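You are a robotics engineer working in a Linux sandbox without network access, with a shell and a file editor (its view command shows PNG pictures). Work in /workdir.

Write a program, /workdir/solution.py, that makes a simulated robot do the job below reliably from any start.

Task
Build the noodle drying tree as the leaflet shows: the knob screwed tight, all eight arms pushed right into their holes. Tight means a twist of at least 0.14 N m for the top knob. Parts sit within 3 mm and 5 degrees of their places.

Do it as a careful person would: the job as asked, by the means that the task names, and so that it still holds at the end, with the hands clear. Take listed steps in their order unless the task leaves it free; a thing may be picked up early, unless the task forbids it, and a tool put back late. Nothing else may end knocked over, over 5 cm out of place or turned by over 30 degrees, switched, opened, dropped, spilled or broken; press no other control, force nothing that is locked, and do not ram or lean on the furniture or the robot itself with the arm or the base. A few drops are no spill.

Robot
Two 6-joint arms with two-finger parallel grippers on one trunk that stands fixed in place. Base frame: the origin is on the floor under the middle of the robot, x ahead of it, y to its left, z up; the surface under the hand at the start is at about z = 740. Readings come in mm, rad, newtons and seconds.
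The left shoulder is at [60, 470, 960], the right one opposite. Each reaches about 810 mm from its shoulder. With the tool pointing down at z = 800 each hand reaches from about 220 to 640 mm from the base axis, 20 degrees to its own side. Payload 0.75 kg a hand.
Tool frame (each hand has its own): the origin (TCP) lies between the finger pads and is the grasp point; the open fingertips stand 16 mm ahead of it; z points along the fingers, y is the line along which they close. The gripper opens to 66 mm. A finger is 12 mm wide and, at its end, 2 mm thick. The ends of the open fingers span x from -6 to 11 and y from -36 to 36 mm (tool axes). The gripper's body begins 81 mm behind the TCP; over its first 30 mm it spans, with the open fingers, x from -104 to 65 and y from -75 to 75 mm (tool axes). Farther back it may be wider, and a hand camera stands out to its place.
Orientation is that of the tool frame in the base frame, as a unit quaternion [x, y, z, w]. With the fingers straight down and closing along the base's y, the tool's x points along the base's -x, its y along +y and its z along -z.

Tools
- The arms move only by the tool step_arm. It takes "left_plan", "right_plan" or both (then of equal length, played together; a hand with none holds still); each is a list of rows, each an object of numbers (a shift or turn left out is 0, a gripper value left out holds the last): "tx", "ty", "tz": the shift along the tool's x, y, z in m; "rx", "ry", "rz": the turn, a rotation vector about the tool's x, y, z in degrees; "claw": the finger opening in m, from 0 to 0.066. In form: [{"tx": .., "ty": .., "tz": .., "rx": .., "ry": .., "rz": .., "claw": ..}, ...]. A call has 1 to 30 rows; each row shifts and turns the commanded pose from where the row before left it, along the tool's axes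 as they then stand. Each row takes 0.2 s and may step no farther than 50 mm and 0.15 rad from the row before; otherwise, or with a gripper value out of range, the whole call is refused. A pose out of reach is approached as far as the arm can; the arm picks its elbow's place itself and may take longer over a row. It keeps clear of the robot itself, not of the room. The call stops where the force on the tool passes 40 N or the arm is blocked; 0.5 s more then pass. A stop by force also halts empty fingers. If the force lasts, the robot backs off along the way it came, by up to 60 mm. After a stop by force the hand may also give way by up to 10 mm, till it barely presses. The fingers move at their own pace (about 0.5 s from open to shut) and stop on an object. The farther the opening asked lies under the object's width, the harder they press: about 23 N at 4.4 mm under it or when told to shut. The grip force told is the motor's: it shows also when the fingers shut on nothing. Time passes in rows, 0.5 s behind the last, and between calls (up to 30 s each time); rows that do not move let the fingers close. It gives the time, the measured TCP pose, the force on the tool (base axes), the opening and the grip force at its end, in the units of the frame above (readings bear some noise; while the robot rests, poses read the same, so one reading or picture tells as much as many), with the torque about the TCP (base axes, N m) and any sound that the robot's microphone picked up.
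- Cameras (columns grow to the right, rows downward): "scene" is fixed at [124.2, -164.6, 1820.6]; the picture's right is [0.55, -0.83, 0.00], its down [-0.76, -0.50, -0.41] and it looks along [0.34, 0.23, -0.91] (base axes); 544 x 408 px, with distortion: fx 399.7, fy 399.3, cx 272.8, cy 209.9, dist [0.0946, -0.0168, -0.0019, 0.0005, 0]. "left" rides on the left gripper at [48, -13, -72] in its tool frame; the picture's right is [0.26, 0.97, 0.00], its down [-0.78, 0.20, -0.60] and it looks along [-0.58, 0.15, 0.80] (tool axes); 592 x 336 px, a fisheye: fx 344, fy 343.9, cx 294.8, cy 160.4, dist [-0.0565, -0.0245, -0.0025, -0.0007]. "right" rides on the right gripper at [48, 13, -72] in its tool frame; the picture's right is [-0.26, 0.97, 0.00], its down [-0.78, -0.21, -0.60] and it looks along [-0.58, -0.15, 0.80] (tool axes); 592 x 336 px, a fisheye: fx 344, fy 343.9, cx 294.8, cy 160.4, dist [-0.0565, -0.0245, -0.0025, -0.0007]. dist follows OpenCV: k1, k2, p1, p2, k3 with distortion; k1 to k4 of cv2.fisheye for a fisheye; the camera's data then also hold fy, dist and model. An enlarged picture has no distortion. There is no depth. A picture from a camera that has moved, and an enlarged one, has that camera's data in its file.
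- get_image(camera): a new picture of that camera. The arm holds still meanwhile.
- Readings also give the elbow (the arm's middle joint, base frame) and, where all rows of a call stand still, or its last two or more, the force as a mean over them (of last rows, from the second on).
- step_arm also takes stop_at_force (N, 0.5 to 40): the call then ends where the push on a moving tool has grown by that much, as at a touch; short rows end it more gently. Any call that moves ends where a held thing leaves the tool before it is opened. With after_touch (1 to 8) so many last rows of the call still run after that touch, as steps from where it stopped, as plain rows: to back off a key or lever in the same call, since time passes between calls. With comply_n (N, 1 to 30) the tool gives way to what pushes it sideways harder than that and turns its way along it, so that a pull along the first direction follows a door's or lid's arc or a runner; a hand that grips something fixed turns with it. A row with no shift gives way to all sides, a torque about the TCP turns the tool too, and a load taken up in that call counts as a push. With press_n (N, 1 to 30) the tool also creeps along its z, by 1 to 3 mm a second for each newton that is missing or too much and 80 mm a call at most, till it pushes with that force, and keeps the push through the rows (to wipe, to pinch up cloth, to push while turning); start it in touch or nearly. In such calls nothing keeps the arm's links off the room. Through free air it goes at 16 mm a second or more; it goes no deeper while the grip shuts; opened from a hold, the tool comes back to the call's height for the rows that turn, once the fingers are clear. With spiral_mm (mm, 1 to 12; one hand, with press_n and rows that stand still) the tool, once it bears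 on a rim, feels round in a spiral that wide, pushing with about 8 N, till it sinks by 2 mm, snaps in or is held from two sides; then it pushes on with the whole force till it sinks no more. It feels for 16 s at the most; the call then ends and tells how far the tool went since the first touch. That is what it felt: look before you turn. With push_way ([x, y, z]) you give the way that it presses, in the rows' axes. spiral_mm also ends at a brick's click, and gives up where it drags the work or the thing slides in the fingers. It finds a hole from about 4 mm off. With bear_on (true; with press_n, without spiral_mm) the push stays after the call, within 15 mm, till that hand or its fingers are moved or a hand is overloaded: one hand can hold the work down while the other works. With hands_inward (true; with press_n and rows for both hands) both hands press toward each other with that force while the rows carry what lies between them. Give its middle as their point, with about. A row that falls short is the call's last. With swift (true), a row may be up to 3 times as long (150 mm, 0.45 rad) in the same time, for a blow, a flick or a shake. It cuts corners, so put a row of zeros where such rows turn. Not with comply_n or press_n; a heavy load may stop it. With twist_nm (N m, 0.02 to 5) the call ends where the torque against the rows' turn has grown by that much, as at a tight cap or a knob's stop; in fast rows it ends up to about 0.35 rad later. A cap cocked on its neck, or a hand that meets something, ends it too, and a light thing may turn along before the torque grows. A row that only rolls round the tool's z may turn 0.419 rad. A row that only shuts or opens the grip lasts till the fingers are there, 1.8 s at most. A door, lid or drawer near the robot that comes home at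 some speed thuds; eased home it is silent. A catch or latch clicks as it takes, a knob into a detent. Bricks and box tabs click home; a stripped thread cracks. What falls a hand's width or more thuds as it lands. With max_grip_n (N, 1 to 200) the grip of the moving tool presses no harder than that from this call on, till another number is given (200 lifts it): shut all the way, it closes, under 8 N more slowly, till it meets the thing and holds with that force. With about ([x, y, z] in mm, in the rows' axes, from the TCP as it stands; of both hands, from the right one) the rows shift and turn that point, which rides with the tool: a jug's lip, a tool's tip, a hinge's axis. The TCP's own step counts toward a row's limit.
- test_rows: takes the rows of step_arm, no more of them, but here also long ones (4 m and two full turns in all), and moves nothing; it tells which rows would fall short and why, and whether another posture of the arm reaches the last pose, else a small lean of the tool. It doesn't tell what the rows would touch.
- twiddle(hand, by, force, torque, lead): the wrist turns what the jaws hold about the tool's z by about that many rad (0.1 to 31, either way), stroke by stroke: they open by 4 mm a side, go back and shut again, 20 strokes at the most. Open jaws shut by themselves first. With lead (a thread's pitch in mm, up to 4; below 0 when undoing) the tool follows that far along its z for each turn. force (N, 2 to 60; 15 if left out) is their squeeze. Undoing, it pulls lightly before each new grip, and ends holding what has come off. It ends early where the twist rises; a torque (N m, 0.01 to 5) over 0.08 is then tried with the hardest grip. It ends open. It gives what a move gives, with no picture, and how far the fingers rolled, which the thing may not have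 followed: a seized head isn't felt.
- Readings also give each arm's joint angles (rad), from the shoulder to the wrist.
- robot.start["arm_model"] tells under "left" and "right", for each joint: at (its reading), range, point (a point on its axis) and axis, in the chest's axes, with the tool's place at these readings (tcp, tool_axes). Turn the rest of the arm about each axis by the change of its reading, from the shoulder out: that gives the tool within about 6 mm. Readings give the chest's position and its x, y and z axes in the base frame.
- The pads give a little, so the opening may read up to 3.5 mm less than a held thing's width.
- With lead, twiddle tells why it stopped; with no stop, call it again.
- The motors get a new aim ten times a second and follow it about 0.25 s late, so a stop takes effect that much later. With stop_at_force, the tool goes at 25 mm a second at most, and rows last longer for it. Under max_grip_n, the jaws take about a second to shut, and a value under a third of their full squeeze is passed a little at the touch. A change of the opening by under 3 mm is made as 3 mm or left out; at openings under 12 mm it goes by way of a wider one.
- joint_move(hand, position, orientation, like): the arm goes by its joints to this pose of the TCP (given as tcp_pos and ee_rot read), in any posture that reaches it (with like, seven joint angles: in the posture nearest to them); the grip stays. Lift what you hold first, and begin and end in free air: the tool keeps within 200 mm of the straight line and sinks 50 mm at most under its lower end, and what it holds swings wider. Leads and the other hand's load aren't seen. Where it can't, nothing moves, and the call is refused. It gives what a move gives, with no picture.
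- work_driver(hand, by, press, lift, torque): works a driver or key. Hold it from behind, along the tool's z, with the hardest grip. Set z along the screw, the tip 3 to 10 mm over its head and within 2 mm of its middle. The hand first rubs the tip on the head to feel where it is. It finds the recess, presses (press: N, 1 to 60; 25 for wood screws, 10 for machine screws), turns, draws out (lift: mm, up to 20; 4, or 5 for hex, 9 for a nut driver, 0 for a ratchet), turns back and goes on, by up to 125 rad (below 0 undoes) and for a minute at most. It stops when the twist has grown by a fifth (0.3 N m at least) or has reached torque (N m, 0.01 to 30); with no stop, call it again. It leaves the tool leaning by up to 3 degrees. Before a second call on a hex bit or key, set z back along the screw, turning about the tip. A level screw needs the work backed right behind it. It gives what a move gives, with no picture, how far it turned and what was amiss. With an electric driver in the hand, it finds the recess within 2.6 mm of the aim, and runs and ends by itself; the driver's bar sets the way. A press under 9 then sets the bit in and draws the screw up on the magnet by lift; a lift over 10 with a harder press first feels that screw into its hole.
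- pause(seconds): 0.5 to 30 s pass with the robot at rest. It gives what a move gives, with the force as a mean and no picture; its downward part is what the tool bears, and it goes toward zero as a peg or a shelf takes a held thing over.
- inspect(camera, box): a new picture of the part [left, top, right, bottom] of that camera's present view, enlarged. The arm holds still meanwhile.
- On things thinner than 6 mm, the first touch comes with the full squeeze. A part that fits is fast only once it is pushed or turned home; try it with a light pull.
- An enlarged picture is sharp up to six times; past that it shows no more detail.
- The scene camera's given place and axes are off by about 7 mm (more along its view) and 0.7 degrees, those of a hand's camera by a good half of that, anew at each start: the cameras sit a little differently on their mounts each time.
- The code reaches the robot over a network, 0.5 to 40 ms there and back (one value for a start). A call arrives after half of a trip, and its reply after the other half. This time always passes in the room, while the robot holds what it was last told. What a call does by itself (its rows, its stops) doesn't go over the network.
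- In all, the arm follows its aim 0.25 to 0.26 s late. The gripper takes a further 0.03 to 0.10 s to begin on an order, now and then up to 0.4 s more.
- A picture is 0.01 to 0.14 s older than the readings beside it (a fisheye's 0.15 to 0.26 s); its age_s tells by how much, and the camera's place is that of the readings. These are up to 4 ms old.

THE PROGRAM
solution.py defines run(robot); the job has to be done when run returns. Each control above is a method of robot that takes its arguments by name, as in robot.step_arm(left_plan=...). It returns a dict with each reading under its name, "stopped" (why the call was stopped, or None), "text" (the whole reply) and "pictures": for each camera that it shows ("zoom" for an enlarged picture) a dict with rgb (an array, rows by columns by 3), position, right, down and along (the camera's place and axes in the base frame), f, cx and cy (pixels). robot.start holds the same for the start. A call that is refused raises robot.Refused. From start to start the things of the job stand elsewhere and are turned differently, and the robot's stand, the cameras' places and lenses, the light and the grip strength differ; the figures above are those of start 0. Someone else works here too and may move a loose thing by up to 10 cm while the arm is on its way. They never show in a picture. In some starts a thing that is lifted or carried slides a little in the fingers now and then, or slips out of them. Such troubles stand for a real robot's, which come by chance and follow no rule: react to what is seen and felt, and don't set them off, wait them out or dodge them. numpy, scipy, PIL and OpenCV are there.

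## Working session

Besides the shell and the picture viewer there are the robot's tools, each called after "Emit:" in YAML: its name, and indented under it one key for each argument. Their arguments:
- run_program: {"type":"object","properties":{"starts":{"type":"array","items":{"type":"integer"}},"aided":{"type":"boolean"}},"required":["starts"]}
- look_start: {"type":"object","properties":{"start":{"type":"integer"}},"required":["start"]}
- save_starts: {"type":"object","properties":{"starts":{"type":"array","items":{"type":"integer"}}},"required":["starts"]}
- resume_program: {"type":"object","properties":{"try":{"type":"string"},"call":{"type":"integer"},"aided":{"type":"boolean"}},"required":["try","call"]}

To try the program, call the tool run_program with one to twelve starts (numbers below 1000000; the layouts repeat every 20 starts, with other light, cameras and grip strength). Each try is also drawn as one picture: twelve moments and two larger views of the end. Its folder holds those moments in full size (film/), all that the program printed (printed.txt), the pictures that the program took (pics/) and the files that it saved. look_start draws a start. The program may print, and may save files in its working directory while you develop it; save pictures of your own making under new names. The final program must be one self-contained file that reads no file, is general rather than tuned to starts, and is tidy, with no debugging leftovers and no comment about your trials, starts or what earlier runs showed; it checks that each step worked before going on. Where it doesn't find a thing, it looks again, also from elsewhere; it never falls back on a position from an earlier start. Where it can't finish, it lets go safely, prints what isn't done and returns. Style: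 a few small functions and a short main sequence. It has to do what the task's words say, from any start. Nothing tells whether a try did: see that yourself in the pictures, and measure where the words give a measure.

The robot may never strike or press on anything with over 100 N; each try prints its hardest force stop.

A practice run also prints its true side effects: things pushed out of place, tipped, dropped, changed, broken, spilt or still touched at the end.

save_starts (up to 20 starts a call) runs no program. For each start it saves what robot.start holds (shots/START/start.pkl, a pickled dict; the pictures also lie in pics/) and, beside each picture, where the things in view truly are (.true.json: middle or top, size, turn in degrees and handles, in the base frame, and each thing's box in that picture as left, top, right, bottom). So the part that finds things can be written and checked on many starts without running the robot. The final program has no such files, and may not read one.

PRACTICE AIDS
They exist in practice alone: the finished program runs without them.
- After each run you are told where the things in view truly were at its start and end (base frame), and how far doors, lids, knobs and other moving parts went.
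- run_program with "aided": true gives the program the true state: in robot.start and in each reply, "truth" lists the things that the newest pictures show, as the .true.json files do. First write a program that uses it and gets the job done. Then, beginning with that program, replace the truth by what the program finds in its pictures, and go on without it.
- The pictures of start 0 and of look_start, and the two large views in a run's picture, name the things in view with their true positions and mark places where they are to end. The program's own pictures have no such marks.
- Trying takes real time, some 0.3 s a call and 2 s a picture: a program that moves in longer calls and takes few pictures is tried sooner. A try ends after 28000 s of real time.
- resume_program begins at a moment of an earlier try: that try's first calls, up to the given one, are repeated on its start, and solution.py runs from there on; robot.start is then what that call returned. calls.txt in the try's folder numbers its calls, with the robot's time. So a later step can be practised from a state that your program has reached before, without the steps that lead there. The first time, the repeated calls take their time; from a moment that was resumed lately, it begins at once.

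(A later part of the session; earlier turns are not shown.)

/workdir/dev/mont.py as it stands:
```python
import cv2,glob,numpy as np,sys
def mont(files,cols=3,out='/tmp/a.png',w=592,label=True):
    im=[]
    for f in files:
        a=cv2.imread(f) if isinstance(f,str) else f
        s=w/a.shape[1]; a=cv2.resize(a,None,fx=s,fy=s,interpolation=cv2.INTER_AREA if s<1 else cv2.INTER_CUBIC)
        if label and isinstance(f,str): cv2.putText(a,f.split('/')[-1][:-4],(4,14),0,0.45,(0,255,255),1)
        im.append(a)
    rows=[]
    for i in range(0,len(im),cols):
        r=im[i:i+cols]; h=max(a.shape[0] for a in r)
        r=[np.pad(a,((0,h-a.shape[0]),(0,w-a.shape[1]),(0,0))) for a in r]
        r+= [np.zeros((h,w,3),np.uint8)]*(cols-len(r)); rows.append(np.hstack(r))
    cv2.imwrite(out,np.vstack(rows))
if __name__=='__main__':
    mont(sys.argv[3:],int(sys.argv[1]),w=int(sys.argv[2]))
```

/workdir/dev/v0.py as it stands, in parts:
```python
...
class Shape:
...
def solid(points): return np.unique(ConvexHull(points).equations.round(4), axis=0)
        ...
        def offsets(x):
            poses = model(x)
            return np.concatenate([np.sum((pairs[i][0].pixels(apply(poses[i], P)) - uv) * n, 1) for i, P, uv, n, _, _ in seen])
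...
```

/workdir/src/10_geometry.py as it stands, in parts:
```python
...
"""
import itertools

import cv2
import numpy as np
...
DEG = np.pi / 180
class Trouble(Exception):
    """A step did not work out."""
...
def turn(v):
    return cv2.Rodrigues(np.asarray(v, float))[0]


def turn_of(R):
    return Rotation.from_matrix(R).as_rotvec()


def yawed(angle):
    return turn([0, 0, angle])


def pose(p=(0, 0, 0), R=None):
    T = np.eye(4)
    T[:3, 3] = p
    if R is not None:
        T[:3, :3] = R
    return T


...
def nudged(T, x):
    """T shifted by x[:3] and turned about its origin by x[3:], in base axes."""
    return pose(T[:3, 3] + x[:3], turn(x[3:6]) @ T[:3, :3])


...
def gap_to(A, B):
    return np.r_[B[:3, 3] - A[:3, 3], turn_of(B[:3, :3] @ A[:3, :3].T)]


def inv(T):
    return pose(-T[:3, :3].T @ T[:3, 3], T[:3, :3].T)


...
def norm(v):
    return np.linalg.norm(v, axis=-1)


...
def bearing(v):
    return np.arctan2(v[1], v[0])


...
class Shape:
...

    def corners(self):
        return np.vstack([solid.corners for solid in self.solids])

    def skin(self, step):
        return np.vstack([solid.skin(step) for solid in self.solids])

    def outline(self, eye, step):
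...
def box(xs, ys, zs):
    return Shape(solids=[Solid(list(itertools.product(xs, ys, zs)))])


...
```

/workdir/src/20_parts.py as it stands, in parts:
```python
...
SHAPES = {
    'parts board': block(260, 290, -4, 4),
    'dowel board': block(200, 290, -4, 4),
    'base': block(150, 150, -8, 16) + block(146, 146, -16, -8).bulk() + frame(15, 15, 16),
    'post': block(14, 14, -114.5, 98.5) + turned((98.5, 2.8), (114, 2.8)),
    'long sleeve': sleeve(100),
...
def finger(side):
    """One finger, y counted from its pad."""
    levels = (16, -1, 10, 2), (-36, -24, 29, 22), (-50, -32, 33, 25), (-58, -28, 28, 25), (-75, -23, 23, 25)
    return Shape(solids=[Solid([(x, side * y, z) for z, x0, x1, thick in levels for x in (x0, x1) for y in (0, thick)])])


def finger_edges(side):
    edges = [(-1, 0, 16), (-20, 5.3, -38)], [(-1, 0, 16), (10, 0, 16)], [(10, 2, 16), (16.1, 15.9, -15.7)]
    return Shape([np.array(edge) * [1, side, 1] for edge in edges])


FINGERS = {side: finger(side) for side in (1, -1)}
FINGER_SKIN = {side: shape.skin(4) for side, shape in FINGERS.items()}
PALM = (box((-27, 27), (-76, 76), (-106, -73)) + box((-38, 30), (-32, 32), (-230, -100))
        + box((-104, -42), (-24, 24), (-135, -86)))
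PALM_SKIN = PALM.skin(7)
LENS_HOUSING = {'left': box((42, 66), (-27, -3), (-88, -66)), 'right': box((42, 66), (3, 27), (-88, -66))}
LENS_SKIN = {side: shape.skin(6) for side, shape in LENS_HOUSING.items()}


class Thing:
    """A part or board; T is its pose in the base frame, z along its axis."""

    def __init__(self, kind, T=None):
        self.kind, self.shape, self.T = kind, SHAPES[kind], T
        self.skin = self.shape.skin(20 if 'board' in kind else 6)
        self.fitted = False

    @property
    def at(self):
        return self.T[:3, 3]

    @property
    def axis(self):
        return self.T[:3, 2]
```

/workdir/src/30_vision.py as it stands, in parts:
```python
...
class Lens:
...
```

View /tmp/a.png

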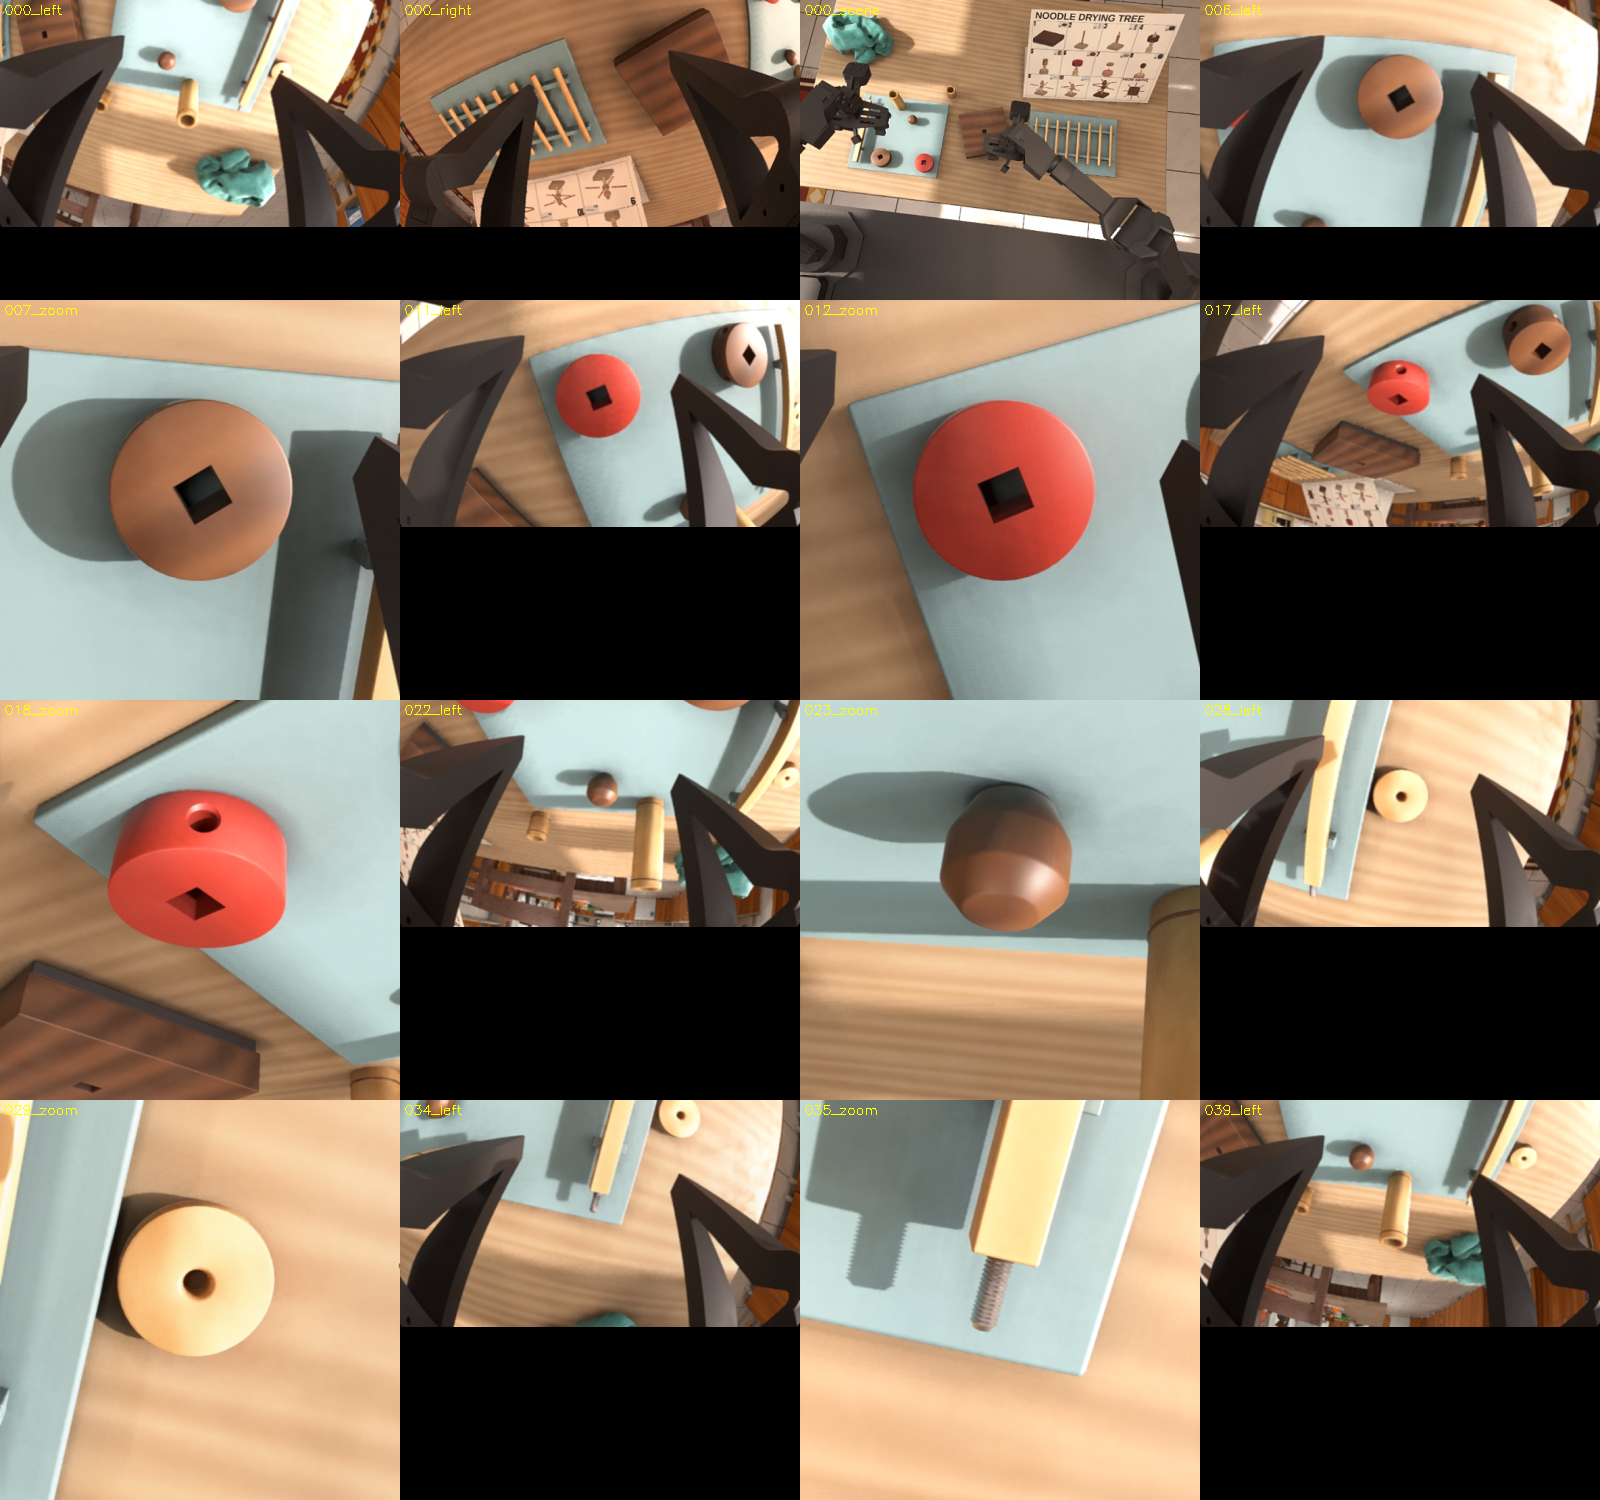

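```bash
cd /workdir; python3 -c "
import pickle,numpy as np
np.set_printoptions(precision=2,suppress=True,linewidth=170)
d=pickle.load(open('runs/007_start4/fric.pkl','rb'))
for i in list(range(1,22))+list(range(76,96)):
    a,q,F=d[i]; print(i,'dcmd',np.degrees(a-d[i-1][0]),'dq',np.degrees(q-d[i-1][1]),'lag',np.degrees(a-q),F)
"; python3 - <<'E'
import pickle
s=pickle.load(open('/workdir/shots/4/start.pkl','rb'))
print(s['arm_model']['left']); print([k for k in s])
E
cat runs/007_start4/printed.txt | head -30
```

```text
1 dcmd [ 0.06  0.64  0.56 -0.41 -0.47 -0.38] dq [ 0.19  0.71  0.64  0.23 -0.88 -1.6 ] lag [-0.05  0.61  0.17  0.92 -0.57 -0.45] [-0.2 -1.8  4.6]
2 dcmd [ 0.28  0.64  0.12 -0.53 -0.14 -0.47] dq [ 0.2   0.83  0.15 -0.82 -0.33  0.09] lag [ 0.03  0.42  0.14  1.2  -0.37 -1.01] [ 1.3 -0.5  3.6]
3 dcmd [ 0.1   0.67  0.38 -0.26 -0.32 -0.13] dq [ 0.09  0.45  0.6  -0.52 -0.6   0.  ] lag [ 0.04  0.64 -0.08  1.46 -0.09 -1.14] [0.8 2.  3.9]
4 dcmd [ 0.09  0.55  0.43 -0.42 -0.3  -0.6 ] dq [ 0.12  0.53  0.4  -0.4  -0.19 -0.41] lag [ 0.    0.66 -0.05  1.45 -0.2  -1.33] [ 1.5 -1.2  5.8]
5 dcmd [ 0.3   0.56  0.43 -0.45 -0.31 -0.18] dq [ 0.23  0.6   0.37 -0.29 -0.3  -0.51] lag [ 0.07  0.62  0.02  1.29 -0.21 -1.01] [ 0.7 -1.   5.6]
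6 dcmd [ 0.23  0.47  0.27 -0.35 -0.55 -0.57] dq [ 0.11  0.47  0.12 -0.2  -0.33 -0.94] lag [ 0.2   0.61  0.16  1.13 -0.43 -0.64] [ 2.5 -0.1  4. ]
7 dcmd [-0.15 -0.49 -0.27  0.41  0.28  0.31] dq [ 0.02  0.04  0.02 -0.38  0.    1.05] lag [ 0.03  0.08 -0.13  1.92 -0.15 -1.38] [0.8 1.6 0.8]
8 dcmd [-0.27 -0.29 -0.42  0.16  0.52  0.5 ] dq [-0.1  -0.04  0.01  0.86  0.14 -0.4 ] lag [-0.15 -0.17 -0.57  1.22  0.23 -0.49] [-1.9  1.  -2.4]
9 dcmd [-0.12 -0.68 -0.15  0.28  0.19  0.34] dq [-0.02  0.02 -0.11 -0.68  0.38  1.67] lag [-0.24 -0.86 -0.6   2.17  0.04 -1.82] [-0.7  2.5 -4.4]
10 dcmd [-0.25 -0.29 -0.14  0.31  0.22  0.16] dq [-0.27 -0.   -0.21  1.09  0.12 -0.46] lag [-0.23 -1.15 -0.53  1.39  0.14 -1.2 ] [-3.3  2.2 -6.3]
11 dcmd [-0.2  -0.33 -0.44  0.22  0.57  0.3 ] dq [-0.13 -0.04 -0.55  0.12  0.89  0.18] lag [-0.3  -1.44 -0.42  1.49 -0.18 -1.08] [-0.4 -0.1 -7.9]
12 dcmd [-0.09 -0.53 -0.57  0.33  0.58  0.36] dq [-0.15 -0.5  -0.42  0.67  0.5  -0.03] lag [-0.23 -1.46 -0.56  1.15 -0.1  -0.7 ] [-0.8 -0.6 -8.4]
13 dcmd [ 0.16  0.52  0.6  -0.58 -0.34 -0.48] dq [-0.04 -0.01 -0.07 -0.5  -0.05 -0.09] lag [-0.03 -0.93  0.1   1.07 -0.39 -1.09] [ 5.5 -8.8  0.8]
14 dcmd [ 0.18  0.47  0.5  -0.32 -0.47 -0.46] dq [ 0.12 -0.01  0.46 -0.48 -0.65 -0.6 ] lag [ 0.03 -0.46  0.14  1.23 -0.21 -0.96] [ 5.  -5.4  3.3]
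15 dcmd [ 0.28  0.22  0.47 -0.57 -0.58 -0.13] dq [ 0.17 -0.01  0.57 -0.61 -0.62 -0.09] lag [ 0.14 -0.23  0.03  1.28 -0.18 -0.99] [ 2.5 -3.4  2.7]
16 dcmd [ 0.27  0.74  0.58 -0.19 -0.59 -0.55] dq [ 0.35  0.07  0.54 -0.84 -0.58 -0.11] lag [ 0.06  0.44  0.07  1.93 -0.19 -1.43] [ 1.8 -1.5  5. ]
17 dcmd [ 0.26  0.44  0.23 -0.5  -0.56 -0.25] dq [ 0.26  0.41  0.14  0.04 -0.28 -0.59] lag [ 0.06  0.46  0.17  1.38 -0.47 -1.09] [ 1.9 -1.2  5.1]
18 dcmd [ 0.19  0.42  0.57 -0.14 -0.47 -0.41] dq [ 0.16  0.41  0.49 -0.07 -0.77 -0.58] lag [ 0.09  0.47  0.25  1.31 -0.18 -0.93] [ 0.9 -1.6  4.9]
19 dcmd [-0.07 -0.58 -0.13  0.48  0.37  0.57] dq [-0.   -0.    0.04  0.3   0.64  0.76] lag [ 0.03 -0.11  0.08  1.49 -0.45 -1.12] [1.4 1.2 0.6]
20 dcmd [-0.08 -0.65 -0.15  0.29  0.33  0.58] dq [ 0.02 -0.02  0.01  0.56  0.02  0.21] lag [-0.07 -0.74 -0.08  1.22 -0.14 -0.75] [ 2.3 -3.1 -0.4]
21 dcmd [-0.19 -0.31 -0.24  0.55  0.23  0.18] dq [-0.   -0.01  0.01  0.29 -0.01  0.12] lag [-0.26 -1.04 -0.33  1.47  0.1  -0.69] [ 1.5 -4.4 -5. ]
76 dcmd [-0.17 -0.3   0.19  0.46  0.53  0.45] dq [-0.03  0.04  0.17  0.11  0.69  0.39] lag [ 0.1  -0.95  0.41  0.44  0.22  0.6 ] [ 3.5 -6.1 -4. ]
77 dcmd [-0.15 -0.5   0.39  0.57  0.31  0.2 ] dq [-0.12 -0.02  0.54  0.81  0.39  0.02] lag [ 0.07 -1.42  0.26  0.2   0.14  0.78] [ 4.3 -7.4 -6. ]
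78 dcmd [-0.27 -0.69  0.14  0.22  0.43  0.5 ] dq [-0.21 -0.56  0.17  0.49  0.66  0.5 ] lag [ 0.01 -1.55  0.23 -0.08 -0.1   0.77] [ 5.  -6.8 -8.3]
79 dcmd [-0.21 -0.26  0.18  0.36  0.51  0.22] dq [-0.16 -0.07  0.05  0.01 -0.    0.39] lag [-0.04 -1.74  0.35  0.27  0.42  0.61] [ 5.1 -8.6 -9. ]
80 dcmd [-0.08 -0.48  0.21  0.15  0.49  0.51] dq [-0.07 -0.64  0.29  0.91  0.5   0.22] lag [-0.05 -1.58  0.28 -0.48  0.41  0.91] [ 6.1 -8.2 -9.8]
81 dcmd [ 0.16  0.33 -0.25 -0.29 -0.4  -0.37] dq [-0.02 -0.05  0.02 -0.77  0.42  0.09] lag [ 0.12 -1.2   0.   -0.01 -0.41  0.44] [ 1.5 -3.6 -7. ]
82 dcmd [ 0.15  0.53 -0.44 -0.39 -0.31 -0.42] dq [-0.02 -0.03  0.02 -0.51 -0.35 -0.  ] lag [ 0.29 -0.64 -0.46  0.11 -0.36  0.02] [-0.6  2.4 -2.2]
83 dcmd [ 0.2   0.35 -0.27 -0.38 -0.41 -0.41] dq [ 0.11 -0.   -0.1  -0.62 -0.69 -0.28] lag [ 0.38 -0.28 -0.62  0.35 -0.08 -0.11] [-3.1  5.5  0.8]
84 dcmd [ 0.15  0.49 -0.59 -0.33 -0.52 -0.16] dq [ 0.31  0.02 -0.72  0.2  -0.11 -0.82] lag [ 0.22  0.19 -0.5  -0.17 -0.49  0.55] [-4.   7.9  3.7]
85 dcmd [ 0.27  0.72 -0.25 -0.13 -0.35 -0.21] dq [ 0.19  0.48 -0.11 -0.01 -0.57 -0.13] lag [ 0.31  0.42 -0.63 -0.29 -0.27  0.47] [-4.8  7.2  5.7]
86 dcmd [ 0.29  0.69 -0.58 -0.41 -0.37 -0.52] dq [ 0.34  0.84 -0.57 -0.28 -0.7  -0.56] lag [ 0.26  0.27 -0.64 -0.41  0.06  0.52] [-5.1  7.1  5.4]
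87 dcmd [-0.22 -0.3   0.57  0.33  0.49  0.36] dq [-0.13  0.04 -0.04 -0.51  0.4   0.4 ] lag [ 0.18 -0.07 -0.03  0.43  0.15  0.48] [-1.7  1.5  0.9]
88 dcmd [-0.1  -0.33  0.4   0.19  0.13  0.33] dq [0.01 0.06 0.06 0.52 0.3  0.11] lag [ 0.07 -0.46  0.31  0.09 -0.03  0.69] [ 2.1 -4.7  0.2]
89 dcmd [-0.24 -0.52  0.28  0.46  0.35  0.6 ] dq [-0.18  0.    0.2   0.57  0.57  0.47] lag [ 0.01 -0.98  0.39 -0.01 -0.25  0.82] [ 3.2 -6.  -6.3]
90 dcmd [-0.25 -0.65  0.24  0.19  0.22  0.33] dq [-0.28 -0.19  0.4  -0.01  0.01  0.5 ] lag [ 0.05 -1.44  0.23  0.19 -0.04  0.64] [ 4.2 -8.6 -8.5]
91 dcmd [-0.18 -0.27  0.49  0.54  0.27  0.36] dq [-0.1  -0.09  0.41  0.51 -0.03  0.5 ] lag [-0.04 -1.63  0.32  0.23  0.26  0.51] [ 5.1 -8.2 -8.8]
92 dcmd [-0.2  -0.58  0.19  0.25  0.47  0.39] dq [-0.26 -0.6   0.22  0.94  0.41  0.14] lag [ 0.01 -1.61  0.29 -0.46  0.32  0.77] [ 5.9 -6.8 -8.4]
93 dcmd [ 0.28  0.42 -0.32 -0.27 -0.23 -0.43] dq [-0.04 -0.06  0.04 -0.91  0.13 -0.  ] lag [ 0.33 -1.13 -0.06  0.18 -0.04  0.34] [ 3.5 -3.7 -5.6]
94 dcmd [ 0.12  0.67 -0.25 -0.44 -0.39 -0.42] dq [ 0.23  0.01 -0.03  0.09 -0.11 -0.64] lag [ 0.22 -0.47 -0.29 -0.35 -0.32  0.55] [ 0.5  1.5 -0.7]
95 dcmd [ 0.27  0.25 -0.19 -0.18 -0.16 -0.38] dq [ 0.45 -0.02 -0.02  0.27 -0.19 -0.81] lag [ 0.05 -0.2  -0.46 -0.8  -0.29  0.98] [-3.   5.7  1.9]
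{'at': [0.40073, -0.10734, 0.0, 1.75371, 0.00052, 1.50657, 0.39951], 'range': [[-3.05433, 3.05433], [-1.81514, 1.22173], [0.0, 0.0], [0.03491, 3.10669], [-3.05433, 3.05433], [-1.8326, 2.19911], [-3.05433, 3.05433]], 'point': [[60.0, 470.0, -48.0], [60.0, 470.0, 0.0], [60.0, 470.0, 0.0], [84.9, 459.4, 304.7], [268.5, 381.7, 289.6], [360.4, 342.8, 282.0], [359.2, 343.2, 177.3]], 'axis': [[0.0, 0.0, -1.0], [0.3901, 0.9208, 0.0], [0.0, 0.0, 0.0], [0.3901, 0.9208, 0.0], [-0.9182, 0.389, 0.0754], [0.3901, 0.9208, -0.0005], [0.0106, -0.0039, 0.9999]], 'slides': [False, False, False, False, False, False, False], 'tcp': [358.3, 343.5, 82.3], 'tool_axes': [[-1.0, 0.0005, 0.0098], [0.0005, 1.0, 0.0039], [-0.0098, 0.0039, -0.9999]]}
['stopped', 'text', 'time_s', 'left_tcp_pos', 'left_ee_rot', 'left_ft_force', 'left_moment', 'left_finger_gap', 'left_grip_force', 'left_joint angles', 'left_elbow', 'right_tcp_pos', 'right_ee_rot', 'right_ft_force', 'right_moment', 'right_finger_gap', 'right_grip_force', 'right_joint angles', 'right_elbow', 'chest position', 'chest axes', 'pictures', 'arm_model']
[476.84  79.47 793.98] [ 2.9 -3.   3.5]
[476.73  79.47 782.5 ] [-17.   15.9  13.3]
[573.83  93.42 768.4 ] [ 21.5 -12.5   0.7] [{'name': 'weighted tree base', 'centre': [475.0, 82.0, 756.0], 'size': [150.0, 150.0, 32.0], 'yaw': -72.0, 'tilt': 0, 'foot_top_z': [740.0, 772.0]}]
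[569.14  98.43 770.72] [ 24.3 -10.7   0.1] [{'name': 'weighted tree base', 'centre': [474.0, 82.0, 756.0], 'size': [150.0, 150.0, 32.0], 'yaw': -72.0, 'tilt': 0, 'foot_top_z': [740.0, 772.0]}]
[563.17 102.19 773.64] [25.8 -9.   1.5] [{'name': 'weighted tree base', 'centre': [472.0, 82.0, 756.0], 'size': [150.0, 150.0, 32.0], 'yaw': -71.0, 'tilt': 0, 'foot_top_z': [740.0, 772.0]}]
[555.88 103.38 774.7 ] [25.6 -7.9  1.4] [{'name': 'weighted tree base', 'centre': [466.0, 81.0, 756.0], 'size': [150.0, 150.0, 32.0], 'yaw': -71.0, 'tilt': 0, 'foot_top_z': [740.0, 772.0]}]
[548.26 104.01 775.82] [27.  -8.5  1.5] [{'name': 'weighted tree base', 'centre': [460.0, 81.0, 756.0], 'size': [150.0, 150.0, 32.0], 'yaw': -70.0, 'tilt': 0, 'foot_top_z': [740.0, 772.0]}]
[537.25 104.26 776.46] [24.3 -6.6  1.9] [{'name': 'weighted tree base', 'centre': [450.0, 79.0, 756.0], 'size': [150.0, 150.0, 32.0], 'yaw': -68.0, 'tilt': 0, 'foot_top_z': [740.0, 772.0]}]
[528.14 103.84 776.6 ] [24.6 -6.7  2.3] [{'name': 'weighted tree base', 'centre': [442.0, 77.0, 756.0], 'size': [150.0, 150.0, 32.0], 'yaw': -68.0, 'tilt': 0, 'foot_top_z': [740.0, 772.0]}]
[518.62 103.25 776.72] [24.5 -5.   3.7] [{'name': 'weighted tree base', 'centre': [433.0, 75.0, 756.0], 'size': [150.0, 150.0, 32.0], 'yaw': -67.0, 'tilt': 0, 'foot_top_z': [740.0, 772.0]}]
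[509.39 102.56 776.97] [25.  -8.2  2.5] [{'name': 'weighted tree base', 'centre': [425.0, 73.0, 756.0], 'size': [150.0, 150.0, 32.0], 'yaw': -66.0, 'tilt': 0, 'foot_top_z': [740.0, 772.0]}]
[498.87 102.27 777.28] [23.  -5.1  3.2] [{'name': 'weighted tree base', 'centre': [415.0, 71.0, 756.0], 'size': [150.0, 150.0, 32.0], 'yaw': -64.0, 'tilt': 0, 'foot_top_z': [740.0, 772.0]}]
[490.58 102.2  777.75] [23.  -6.   3.7] [{'name': 'weighted tree base', 'centre': [408.0, 70.0, 756.0], 'size': [150.0, 150.0, 32.0], 'yaw': -64.0, 'tilt': 0, 'foot_top_z': [740.0, 772.0]}]
[480.77 100.67 777.91] [23.3 -7.1  2.8] [{'name': 'weighted tree base', 'centre': [399.0, 68.0, 756.0], 'size': [150.0, 150.0, 32.0], 'yaw': -63.0, 'tilt': 0, 'foot_top_z': [740.0, 772.0]}]
```

```bash
cd /workdir; python3 - <<'E'
import json,glob,numpy as np
t=json.load(open('shots/4/pics/000_scene.true.json')) if glob.glob('shots/4/pics/000_scene.true.json') else None
print(glob.glob('shots/4/*'),glob.glob('shots/4/pics/*'))
names=set()
for s in range(20):
    T=[]
    for f in glob.glob(f'shots/{s}/pics/*.true.json'):
        d=json.load(open(f)); d=d if isinstance(d,list) else d.get('things',d)
        T+=d
    names|={x['name'] for x in T}
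    b=[x for x in T if x['name']=='weighted tree base'][0]; c=b['centre']
    p=[x for x in T if x['name']=='square post']
    D=np.array([x['centre'] for x in T if x['name']=='dowel arm'])
    print(s,c[:2],b['yaw'],'L',round(np.hypot(c[0]-60,c[1]-470)),'R',round(np.hypot(c[0]-60,c[1]+470)),'post',p[0]['centre'][:2] if p else None,p[0]['yaw'] if p else '','dowels x',D[:,0].mean().round(),'y',D[:,1].min(),D[:,1].max())
print(names)
E
```

```text
['shots/4/start.pkl', 'shots/4/pics'] ['shots/4/pics/000_scene.png', 'shots/4/pics/000_left.json', 'shots/4/pics/000_left.png', 'shots/4/pics/000_scene.json', 'shots/4/pics/000_scene.true.json', 'shots/4/pics/000_right.true.json', 'shots/4/pics/000_right.png', 'shots/4/pics/000_left.true.json', 'shots/4/pics/000_right.json']
0 [566.0, 54.0] -13.0 L 655 R 728 post [538.0, 475.0] -90.0 dowels x 545.0 y -330.0 -85.0
1 [557.0, 116.0] -173.0 L 610 R 768 post [488.0, 475.0] -90.0 dowels x 502.0 y -309.0 -68.0
2 [467.0, -35.0] 72.0 L 649 R 596 post [438.0, 375.0] -90.0 dowels x 407.0 y -426.0 -182.0
3 [444.0, 77.0] -98.0 L 549 R 668 post [438.0, 475.0] -90.0 dowels x 422.0 y -311.0 -70.0
4 [475.0, 81.0] -72.0 L 569 R 690 post [438.0, 475.0] -90.0 dowels x 480.0 y -333.0 -88.0
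5 [491.0, -72.0] -112.0 L 692 R 587 post [489.0, 333.0] -96.0 dowels x 511.0 y -464.0 -219.0
6 [504.0, 71.0] -163.0 L 597 R 700 post [527.0, 486.0] -99.0 dowels x 501.0 y -325.0 -83.0
7 [572.0, -11.0] 144.0 L 702 R 688 post [487.0, 390.0] -90.0 dowels x 490.0 y -420.0 -175.0
8 [488.0, -94.0] -2.0 L 708 R 570 post [494.0, 324.0] -82.0 dowels x 519.0 y -475.0 -231.0
9 [474.0, 14.0] -169.0 L 616 R 637 post [438.0, 425.0] -90.0 dowels x 396.0 y -365.0 -121.0
10 [445.0, 25.0] 40.0 L 588 R 627 post [400.0, 454.0] -82.0 dowels x 455.0 y -380.0 -136.0
11 [458.0, 3.0] 98.0 L 614 R 618 post [363.0, 413.0] -83.0 dowels x 379.0 y -366.0 -121.0
12 [586.0, 35.0] -167.0 L 683 R 729 post [489.0, 414.0] -92.0 dowels x 438.0 y -375.0 -136.0
13 [497.0, 37.0] 91.0 L 615 R 669 post [500.0, 427.0] -90.0 dowels x 426.0 y -371.0 -129.0
14 [507.0, 22.0] -16.0 L 633 R 665 post [481.0, 436.0] -91.0 dowels x 524.0 y -376.0 -134.0
15 [427.0, 35.0] -121.0 L 569 R 624 post [445.0, 419.0] -90.0 dowels x 387.0 y -379.0 -135.0
16 [499.0, 37.0] 59.0 L 617 R 671 post [488.0, 425.0] -90.0 dowels x 499.0 y -373.0 -129.0
17 [508.0, 78.0] 1.0 L 595 R 708 post [538.0, 475.0] -90.0 dowels x 548.0 y -317.0 -72.0
18 [485.0, 31.0] -121.0 L 611 R 657 post [488.0, 425.0] -90.0 dowels x 475.0 y -364.0 -120.0
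19 [445.0, -42.0] -19.0 L 641 R 576 post [438.0, 375.0] -90.0 dowels x 437.0 y -424.0 -179.0
{'red hub', 'short sleeve', 'dark hub', 'dowel arm', 'top knob', 'thick washer', 'long sleeve', 'square post', 'weighted tree base'}
```

```bash
cd /workdir; python3 dev/mont.py 3 530 runs/007_start4/film/*0[0369]*.png runs/006_start13/film/*0[05]*.png 2>&1 | tail -1; ls runs/007_start4/film
```

```text
00_0s.png
01_11s.png
02_26s.png
03_37s.png
04_47s.png
05_65s.png
06_75s.png
07_91s.png
08_102s.png
09_119s.png
10_133s.png
11_142s.png
```

```bash
cd /workdir; cat > src/40_arm.py <<'E'

# ---------------------------------------------------------------- the arms

UPPER_ARM, FOREARM, HAND, ELBOW_BEND = 305.85, 300.0, 199.9, 0.196
TOOL_AXES = turn([0, np.pi / 2, 0])
# How far a joint's command must lead it against friction, on its way down and up.
LEAD = np.array([[-0.25, -1.55, -0.55, -0.25, -0.3, -0.2], [0.25, 0.55, 0.3, 0.25, 0.3, 0.2]]) * DEG
ROW_KEYS = 'tx', 'ty', 'tz', 'rx', 'ry', 'rz'


class Arm:
    """One arm. Its joint angles q are the readings put right by the calibrated offsets."""

    def __init__(self, robot, side, readings):
        self.robot, self.side, self.readings = robot, side, readings
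        self.sign = 1 if side == 'left' else -1
        model = readings['arm_model'][side]
        self.used = [j for j, (low, high) in enumerate(model['range']) if high > low]
        self.limits = np.array(model['range'])[self.used].T
        self.shoulder = np.add(readings['chest position'], model['point'][1])
        self.offset = np.zeros(6)
        self.camera = inv(self.told) @ Lens(readings['pictures'][side]).told
        self.held = self.grip = None
        self.forget_aim()

    def forget_aim(self):
        """After a stop, the robot goes on from about where the arm stands."""
        self.lead, self.way = LEAD.copy(), np.zeros(6, int)
        self.command = self.q - self.offset + LEAD.mean(0)

    def reading(self, name):
        return np.array(self.readings[f'{self.side}_{name}'])

    @property
    def told(self):
        return pose(self.reading('tcp_pos'), Rotation.from_quat(self.reading('ee_rot')).as_matrix())

    @property
    def q(self):
        read = self.reading('joint angles')[self.used]
        fine = min(self.postures(self.told), key=lambda q: norm(q - read), default=read)
        return (fine if norm(fine - read) < 0.02 else read) + self.offset

    @property
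    def tcp(self):
        return self.forward(self.q)

    @property
    def gap(self):
        return float(self.reading('finger_gap'))

    def links(self, q):
        """The elbow's place, and the forearm's pose at the wrist."""
        waist, upper = yawed(-q[0]), q[1] + ELBOW_BEND
        elbow = self.shoulder + UPPER_ARM * waist @ [np.sin(upper), 0, np.cos(upper)]
        axes = waist @ turn([0, q[1] + q[2] - np.pi / 2, 0])
        return elbow, pose(elbow + FOREARM * axes[:, 0], axes)

    def forward(self, q):
        wrist = turn([-q[3], 0, 0]) @ turn([0, q[4], 0]) @ turn([-q[5], 0, 0])
        return self.links(q)[1] @ pose(HAND * wrist[:, 0], wrist @ TOOL_AXES)

    def postures(self, T):
        """The two postures that put the tool at T, or none."""
        w = T[:3, 3] - HAND * T[:3, 2] - self.shoulder
        span = norm(w)
        if not 120 < span < UPPER_ARM + FOREARM:
            return []
        at_shoulder = np.arccos((UPPER_ARM ** 2 + span ** 2 - FOREARM ** 2) / (2 * UPPER_ARM * span))
        at_elbow = np.arccos((UPPER_ARM ** 2 + FOREARM ** 2 - span ** 2) / (2 * UPPER_ARM * FOREARM))
        q = [-bearing(w), np.arccos(w[2] / span) - at_shoulder - ELBOW_BEND, 1.5 * np.pi - at_elbow - np.pi / 2 + ELBOW_BEND]
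        q[2] += np.pi / 2 - np.pi / 2
        M = self.links(q)[1][:3, :3].T @ T[:3, :3] @ TOOL_AXES.T
        return [np.array(q + [-np.arctan2(s * M[1, 0], -s * M[2, 0]), s * np.arccos(np.clip(M[0, 0], -1, 1)),
                              -np.arctan2(s * M[0, 1], s * M[0, 2])]) for s in (1, -1)]
E
python3 - <<'E'
import pickle,numpy as np
exec(''.join(open(f'/workdir/src/{f}').read() for f in ('10_geometry.py','20_parts.py','30_vision.py','40_arm.py')))
np.set_printoptions(precision=3,suppress=True,linewidth=170)
for n in (4,5):
  s=pickle.load(open(f'/workdir/shots/{n}/start.pkl','rb'))
  for side in('left','right'):
    a=Arm(None,side,s); q=a.reading('joint angles')[a.used]
    print(gap_to(a.forward(q),a.told),q,[p-q for p in a.postures(a.told)][0], a.camera[:3,3])
E
```

```text
[ 0.047 -0.149  0.163 -0.     0.     0.001] [ 0.401 -0.108  1.754  0.     1.506  0.4  ] [ 0.     0.001 -0.001  0.     0.001  0.001] [ 49.323 -13.111 -72.063]
[ -0.257 898.08    0.58   -0.026  -0.001   0.002] [ 0.993  0.703  0.833 -0.002  1.621  0.991] [-1.987 -0.001  0.001  0.004 -0.001 -1.984] [ 47.537  12.926 -72.776]
[ 0.41   0.788 -0.055  0.002 -0.001 -0.   ] [0.929 0.403 1.145 0.    1.606 0.927] [-0.001 -0.001  0.002 -0.002  0.    -0.001] [ 47.505 -12.831 -71.875]
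[  0.061 639.611   0.384  -0.018  -0.002   0.003] [0.888 0.19  1.449 0.    1.515 0.887] [-1.777 -0.001 -0.     0.    -0.001 -1.774] [ 49.012  12.614 -72.81 ]
```

```bash
cd /workdir; python3 - <<'E'
import pickle,numpy as np
exec(''.join(open(f'/workdir/src/{f}').read() for f in ('10_geometry.py','20_parts.py','30_vision.py','40_arm.py')))
np.set_printoptions(precision=4,suppress=True,linewidth=170)
from scipy.optimize import least_squares
for run in ('006_start4','006_start5'):
  d=pickle.load(open(f'runs/{run}/log.pkl','rb')); s=pickle.load(open(f'shots/{run[9:]}/start.pkl','rb'))
  print(s['arm_model']['right']['axis'],s['arm_model']['right']['point'][1],s['chest position'])
  for side,sg in(('left',1),('right',-1)):
    a=Arm(None,side,s); Q=[];Ts=[];C=[]
    for l in d['log']:
        if l['cam']==side:
            a.readings=l['state']; Q.append(a.reading('joint angles')[a.used]*[sg,1,1,sg,1,sg]); Ts.append(a.told); C.append(gap_to(a.camera,inv(a.told)@Lens(l['pic']).told))
    def res(x):
        global UPPER_ARM,FOREARM,HAND,ELBOW_BEND
        UPPER_ARM,FOREARM,HAND,ELBOW_BEND=x[:4]; a.shoulder=x[4:7]
        return np.ravel([gap_to(a.forward(q),T)*[1,1,1,300,300,300] for q,T in zip(Q,Ts)])
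    r=least_squares(res,[305.85,300,199.9,.196,60,470*sg,960],x_scale=[1,1,1,.003,1,1,1]); print(side,r.x,r.fun.reshape(-1,6).std(0))
    print('   cam',np.mean(C,0),np.std(C,0))
E
```

```text
[[0.0, 0.0, 1.0], [-0.8378, 0.546, 0.0], [0.0, 0.0, 0.0], [-0.8378, 0.546, 0.0], [0.5457, 0.8372, 0.036], [-0.8377, 0.5461, -0.0009], [-0.007, -0.0124, -0.9999]] [60.0, -470.0, 0.0] [0.1, -0.0, 959.9]
left [305.7171 299.7833 199.4715   0.1967  60.0793 469.9184 959.9074] [0.2762 0.2484 0.3178 0.3365 0.3845 0.3106]
   cam [-0.4829 -0.2372  0.2098 -0.0008  0.0006 -0.0008] [0.4556 0.3233 0.1855 0.0012 0.0008 0.0007]
right [ 305.7775  299.9668  199.793     0.1965   60.0408 -469.9692  960.2211] [0.2482 0.2698 0.3256 0.368  0.387  0.3516]
   cam [ 0.2141 -0.1841  0.3447 -0.      0.0008  0.0008] [0.2234 0.3623 0.2129 0.0009 0.0011 0.0008]
[[0.0, 0.0, 1.0], [-0.7758, 0.631, 0.0], [0.0, 0.0, 0.0], [-0.7758, 0.631, 0.0], [0.6296, 0.774, -0.0673], [-0.7758, 0.631, 0.0004], [-0.0074, -0.0084, -0.9999]] [60.0, -470.0, 0.0] [0.1, -0.1, 960.0]
left [305.8405 300.0346 199.586    0.1961  59.941  469.9912 959.8699] [0.2356 0.2304 0.2093 0.3128 0.3052 0.325 ]
   cam [ 0.0106  0.6104 -0.076  -0.0004 -0.0008  0.0009] [0.4153 0.4229 0.2509 0.0009 0.0007 0.0008]
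right [ 305.6814  300.1759  199.6801    0.1961   59.8674 -470.0878  960.0855] [0.2888 0.2467 0.2984 0.3112 0.3541 0.3488]
   cam [-0.2088  0.4251  0.4394 -0.0003 -0.0005 -0.0012] [0.2143 0.3794 0.1718 0.0008 0.0008 0.0008]
```

```bash
cd /workdir; python3 - <<'E'
import pickle,numpy as np
d=pickle.load(open(f'runs/006_start4/log.pkl','rb'))
for l in d['log'][4:12]:
    print(l['cam'],{k:v for k,v in l['pic'].items() if k in('position','right','along','age_s')},l['state']['left_tcp_pos'],l['state']['left_ee_rot'],l['state']['left_joint angles'])
E
```

```text
left {'position': array([ 303.1,  458.9, 1023.9]), 'right': array([-0.2557,  0.9666, -0.01  ]), 'along': array([ 0.5843,  0.1463, -0.7982]), 'age_s': 0.184} [353.1, 471.4, 952.3] [0.0, 1.0, -0.003, 0.005] [-0.01, -0.152, 0.0, 2.11, 0.009, 1.175, -0.014]
left {'position': array([ 302.8,  458.3, 1022.9]), 'right': array([-0.2561,  0.9666, -0.0096]), 'along': array([ 0.5837,  0.1467, -0.7986]), 'age_s': 0.17} [352.4, 470.8, 951.4] [0.0, 1.0, -0.003, 0.004] [-0.009, -0.152, 0.0, 2.114, 0.007, 1.173, -0.012]
left {'position': array([ 302.6,  458. , 1022.7]), 'right': array([-0.2566,  0.9664, -0.0093]), 'along': array([ 0.5831,  0.1471, -0.7989]), 'age_s': 0.179} [352.2, 470.5, 951.1] [0.0, 1.0, -0.003, 0.004] [-0.007, -0.15, 0.0, 2.114, 0.007, 1.171, -0.01]
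left {'position': array([ 302.5,  458. , 1022.5]), 'right': array([-0.2566,  0.9665, -0.009 ]), 'along': array([ 0.5826,  0.1472, -0.7993]), 'age_s': 0.189} [352.0, 470.6, 950.9] [0.0, 1.0, -0.003, 0.004] [-0.007, -0.15, 0.0, 2.115, 0.007, 1.171, -0.01]
left {'position': array([ 302.2,  458.3, 1022.4]), 'right': array([-0.2564,  0.9665, -0.0088]), 'along': array([ 0.5822,  0.1473, -0.7995]), 'age_s': 0.174} [351.8, 470.9, 950.7] [0.0, 1.0, -0.004, 0.003] [-0.007, -0.15, 0.0, 2.115, 0.007, 1.171, -0.01]
left {'position': array([ 342.2,  310.4, 1038. ]), 'right': array([0.0733, 0.9965, 0.0414]), 'along': array([ 0.4723,  0.0018, -0.8815]), 'age_s': 0.187} [381.8, 311.0, 959.3] [0.164, 0.983, 0.014, -0.077] [0.45, 0.152, 0.0, 1.728, 0.016, 1.419, 0.115]
left {'position': array([162.6,   1.3, 968.7]), 'right': array([-0.1202,  0.9918, -0.0425]), 'along': array([ 0.7371,  0.0604, -0.673 ]), 'age_s': 0.194} [226.5, 6.6, 907.6] [0.067, 0.993, -0.003, 0.098] [1.3, 0.485, 0.0, 1.405, -0.195, 1.189, 1.232]
left {'position': array([ 344.1,  372.8, 1080.2]), 'right': array([-0.017 ,  0.9945, -0.1032]), 'along': array([ 0.2356, -0.0964, -0.9671]), 'age_s': 0.178} [362.8, 364.6, 994.8] [0.128, 0.97, -0.078, -0.191] [0.22, 0.134, 0.0, 1.679, 0.187, 1.703, -0.054]
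```

```bash
cd /workdir; cat > src/40_arm.py <<'E'

# ---------------------------------------------------------------- the arms

UPPER_ARM, FOREARM, HAND, ELBOW_BEND = 305.8, 300.0, 199.7, 0.1963
TOOL_AXES = turn([0, np.pi / 2, 0])
# How far a joint's command has to lead it against friction, for a falling and a rising angle.
LEAD = np.array([[-0.25, -1.55, -0.55, -0.25, -0.3, -0.2], [0.25, 0.55, 0.3, 0.25, 0.3, 0.2]]) * DEG
ROW_KEYS = 'tx', 'ty', 'tz', 'rx', 'ry', 'rz'
OPEN = 66.0


class Arm:
    """One arm. Its joint angles q are the readings put right by the calibrated offsets."""

    def __init__(self, robot, side, readings):
        self.robot, self.side, self.readings = robot, side, readings
        self.sign = 1 if side == 'left' else -1
        model = readings['arm_model'][side]
        self.used = [j for j, (low, high) in enumerate(model['range']) if high > low]
        self.limits = np.array(model['range'])[self.used].T
        self.shoulder = np.round(np.add(readings['chest position'], model['point'][1]))
        self.offset = np.zeros(6)
        self.camera = self.told_camera = inv(self.told) @ Lens(readings['pictures'][side]).told
        self.forget_aim()

    def forget_aim(self):
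        """After a stop, the robot goes on from about where the arm stands."""
        self.lead, self.rising = LEAD.copy(), np.zeros(6, int)
        self.command = self.angles(self.told) + LEAD.mean(0)

    def reading(self, name):
        return np.array(self.readings[f'{self.side}_{name}'])

    def angles(self, told):
        """The motors' angles, refined by a told tool pose. The right arm's are mirrored."""
        read = self.reading('joint angles')[self.used] * [self.sign, 1, 1, self.sign, 1, self.sign]
        fine = min(self.postures(told), key=lambda q: norm(q - read), default=read)
        return fine if norm(fine - read) < 0.1 else read

    @property
    def told(self):
        return pose(self.reading('tcp_pos'), Rotation.from_quat(self.reading('ee_rot')).as_matrix())

    @property
    def q(self):
        return self.angles(self.told) + self.offset

    @property
    def T(self):
        return self.forward(self.q)

    @property
    def gap(self):
        return float(self.reading('finger_gap'))

    def forearm(self, q):
        """The forearm's pose at the wrist, x along it."""
        waist, upper = yawed(-q[0]), q[1] + ELBOW_BEND
        axes = waist @ turn([0, q[1] + q[2] - np.pi / 2, 0])
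        return pose(self.shoulder + UPPER_ARM * waist @ [np.sin(upper), 0, np.cos(upper)] + FOREARM * axes[:, 0], axes)

    def forward(self, q):
        wrist = turn([-q[3], 0, 0]) @ turn([0, q[4], 0]) @ turn([-q[5], 0, 0])
        return self.forearm(q) @ pose(HAND * wrist[:, 0], wrist @ TOOL_AXES)

    def postures(self, T):
        """The two postures that put the tool at T, or none."""
        w = T[:3, 3] - HAND * T[:3, 2] - self.shoulder
        span = norm(w)
        if not 120 < span < UPPER_ARM + FOREARM - 3:
            return []
        at_shoulder = np.arccos((UPPER_ARM ** 2 + span ** 2 - FOREARM ** 2) / (2 * UPPER_ARM * span))
        at_elbow = np.arccos((UPPER_ARM ** 2 + FOREARM ** 2 - span ** 2) / (2 * UPPER_ARM * FOREARM))
        q = [-bearing(w), np.arccos(w[2] / span) - at_shoulder - ELBOW_BEND, np.pi - at_elbow + ELBOW_BEND]
        M = self.forearm(q)[:3, :3].T @ T[:3, :3] @ TOOL_AXES.T
        return [np.array(q + [-np.arctan2(s * M[1, 0], -s * M[2, 0]), s * np.arccos(np.clip(M[0, 0], -1, 1)),
                              -np.arctan2(s * M[0, 1], s * M[0, 2])]) for s in (1, -1)]

    def solve(self, T, near):
        """The posture for T that lies nearest to near and within the joints' ranges, or None."""
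        low, high = self.limits + self.offset + [[0.06], [-0.06]]
        return min((q for q in self.postures(T) if np.all((q > low) & (q < high))),
                   key=lambda q: norm(q - near), default=None)

    def straight(self, q, T, step):
        """The postures on a straight line from posture q to the tool pose T, or None."""
        start, path = self.forward(q), [q]
        gap = gap_to(start, T)
        count = int(max(norm(gap[:3]), 300 * norm(gap[3:])) / step) + 1
        for k in range(1, count + 1):
            path.append(self.solve(nudged(start, gap * k / count), path[-1]))
            if path[-1] is None or np.abs(path[-1] - path[-2]).max() > 0.25 + step / 60:
                return None
        return path[1:]

    def body(self, q, gap):
        """The arm's shapes and their poses."""
        T = self.forward(q)
        fingers = [(FINGERS[side], T @ pose([0, side * gap / 2, 0])) for side in (1, -1)]
        return fingers + [(PALM[self.side], T), (FOREARM_SHAPE, self.forearm(q))]

    def call(self, name, **options):
        reply = getattr(self.robot, name)(**options)
        self.readings.update(reply)
        return reply

    def rows_to(self, command):
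        before, self.command = self.command, command
        for count in itertools.count(1):
            poses = [self.forward(before + (command - before) * k / count) for k in range(count + 1)]
            steps = [inv(A) @ B for A, B in zip(poses, poses[1:])]
            steps = np.array([np.r_[D[:3, 3] / 1000, turn_of(D[:3, :3]) / DEG] for D in steps])
            if norm(steps[:, :3]).max() < 0.049 and norm(steps[:, 3:]).max() < 8.4:
                return [dict(zip(ROW_KEYS, map(float, step))) for step in steps]

    def play(self, rows, **options):
        for k in range(0, len(rows), 30):
            reply = self.call('step_arm', **{f'{self.side}_plan': rows[k:k + 30]}, **options)
            if reply['stopped']:
                self.forget_aim()
                raise Trouble(f"the {self.side} arm was stopped: {reply['stopped']}")

    def follow(self, path, free=True):
        """Run through postures, leading each joint by its friction. In free air, learn that lead."""
        rows, start, joints = [], self.q, np.arange(6)
        for before, q in zip([start, *path], path):
            self.rising = np.where(np.abs(q - before) > 1e-4, q > before, self.rising)
            for aim in [q] if rows else [before, q]:
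                rows += self.rows_to(aim - self.offset + self.lead[self.rising, joints])
        self.play(rows)
        if free:
            short = np.clip(path[-1] - self.q, -0.02, 0.02)
            if norm(path[-1] - start) > 0.3:
                self.lead += short
            else:
                self.lead[self.rising, joints] += 0.7 * short

    def glide(self, T, step=12.0, free=True):
        path = self.straight(self.q, T, step)
        if path is None:
            raise Trouble(f'out of reach for the {self.side} arm')
        self.follow(path, free)

    def settle(self, T, within=0.7, tries=4):
        for _ in range(tries):
            miss = gap_to(self.T, T)
            if max(norm(miss[:3]), 60 * norm(miss[3:])) < within:
                break
            self.glide(T)

    def set_gap(self, gap, force=200):
        self.play([{'claw': float(np.clip(gap, 0, OPEN)) / 1000}, {}], max_grip_n=force)
E
python3 - <<'E'
import re
p='/workdir/src/20_parts.py'; s=open(p).read()
i=s.index('FINGERS = {')
s=s[:i]+'''FINGERS = {side: finger(side) for side in (1, -1)}
FINGER_EDGES = {side: finger_edges(side) for side in (1, -1)}
PALM = {side: box((-27, 27), (-76, 76), (-106, -73)) + box((-38, 30), (-32, 32), (-230, -100))
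        + box((-104, -42), (-24, 24), (-135, -86)) + box((42, 66), lens_housing, (-88, -66))
        for side, lens_housing in (('left', (-27, -3)), ('right', (3, 27)))}
FOREARM_SHAPE = box((-320, 25), (-35, 35), (-30, 30))


class Thing:
    """A part or board. T is its pose in the base frame, z along its axis; it rides on its carrier."""

    def __init__(self, kind, T):
        self.kind, self.shape, self.carrier, self.place = kind, SHAPES[kind], None, T

    @property
    def T(self):
        return self.carrier.T @ self.place if self.carrier else self.place

    @T.setter
    def T(self, T):
        self.place = inv(self.carrier.T) @ T if self.carrier else T

    @property
    def at(self):
        return self.T[:3, 3]

    @property
    def axis(self):
        return self.T[:3, 2]

    def ride_on(self, carrier):
        T = self.T
        self.carrier = carrier
        self.T = T

    def rides_on(self, carrier):
        return self.carrier is carrier or (isinstance(self.carrier, Thing) and self.carrier.rides_on(carrier))
'''
open(p,'w').write(s)
p='/workdir/src/10_geometry.py'; s=open(p).read()
s=s.replace('''    def corners(self):
        return np.vstack([solid.corners for solid in self.solids])

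    def skin(self, step):
        return np.vstack([solid.skin(step) for solid in self.solids])
''','''    @cached_property
    def corners(self):
        return np.vstack([solid.corners for solid in self.solids])

    @cached_property
    def skin(self):
        return np.vstack([solid.skin(max(5.0, solid.radius / 12)) for solid in self.solids])
''').replace('import itertools\n','import itertools\nfrom functools import cached_property\n')
open(p,'w').write(s)
E
python3 - <<'E'
import pickle,numpy as np
exec(''.join(open(f'/workdir/src/{f}').read() for f in ('10_geometry.py','20_parts.py','30_vision.py','40_arm.py')))
np.set_printoptions(precision=3,suppress=True,linewidth=170)
for n in (4,5):
  s=pickle.load(open(f'/workdir/shots/{n}/start.pkl','rb'))
  for side in('left','right'):
    a=Arm(None,side,s); q=a.reading('joint angles')[a.used]
    print(gap_to(a.T,a.told),q,a.q)
for k,v in SHAPES.items(): print(k,len(v.skin),[len(s.planes) for s in v.solids])
print(len(PALM['left'].skin),len(FINGERS[1].skin),len(FOREARM_SHAPE.skin))
E
```

```text
[ 0.  0.  0. -0. -0.  0.] [ 0.401 -0.108  1.754  0.     1.506  0.4  ] [ 0.401 -0.107  1.754  0.     1.506  0.401]
[ 0.  0.  0.  0. -0. -0.] [ 0.993  0.703  0.833 -0.002  1.621  0.991] [-0.993  0.702  0.834  0.002  1.619 -0.993]
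[-0.  0. -0.  0.  0. -0.] [0.929 0.403 1.145 0.    1.606 0.927] [ 0.928  0.402  1.146 -0.002  1.606  0.926]
[ 0. -0.  0.  0. -0.  0.] [0.888 0.19  1.449 0.    1.515 0.887] [-0.888  0.189  1.449  0.     1.513 -0.886]
parts board 431 [6, 6, 6]
dowel board 615 [6, 6, 6]
base 1284 [6, 6]
post 222 [6, 34]
long sleeve 546 [34]
dark hub 394 [34]
short sleeve 258 [34]
red hub 394 [34]
washer 146 [34]
knob 130 [98]
dowel 202 [98]
2410 519 418
```

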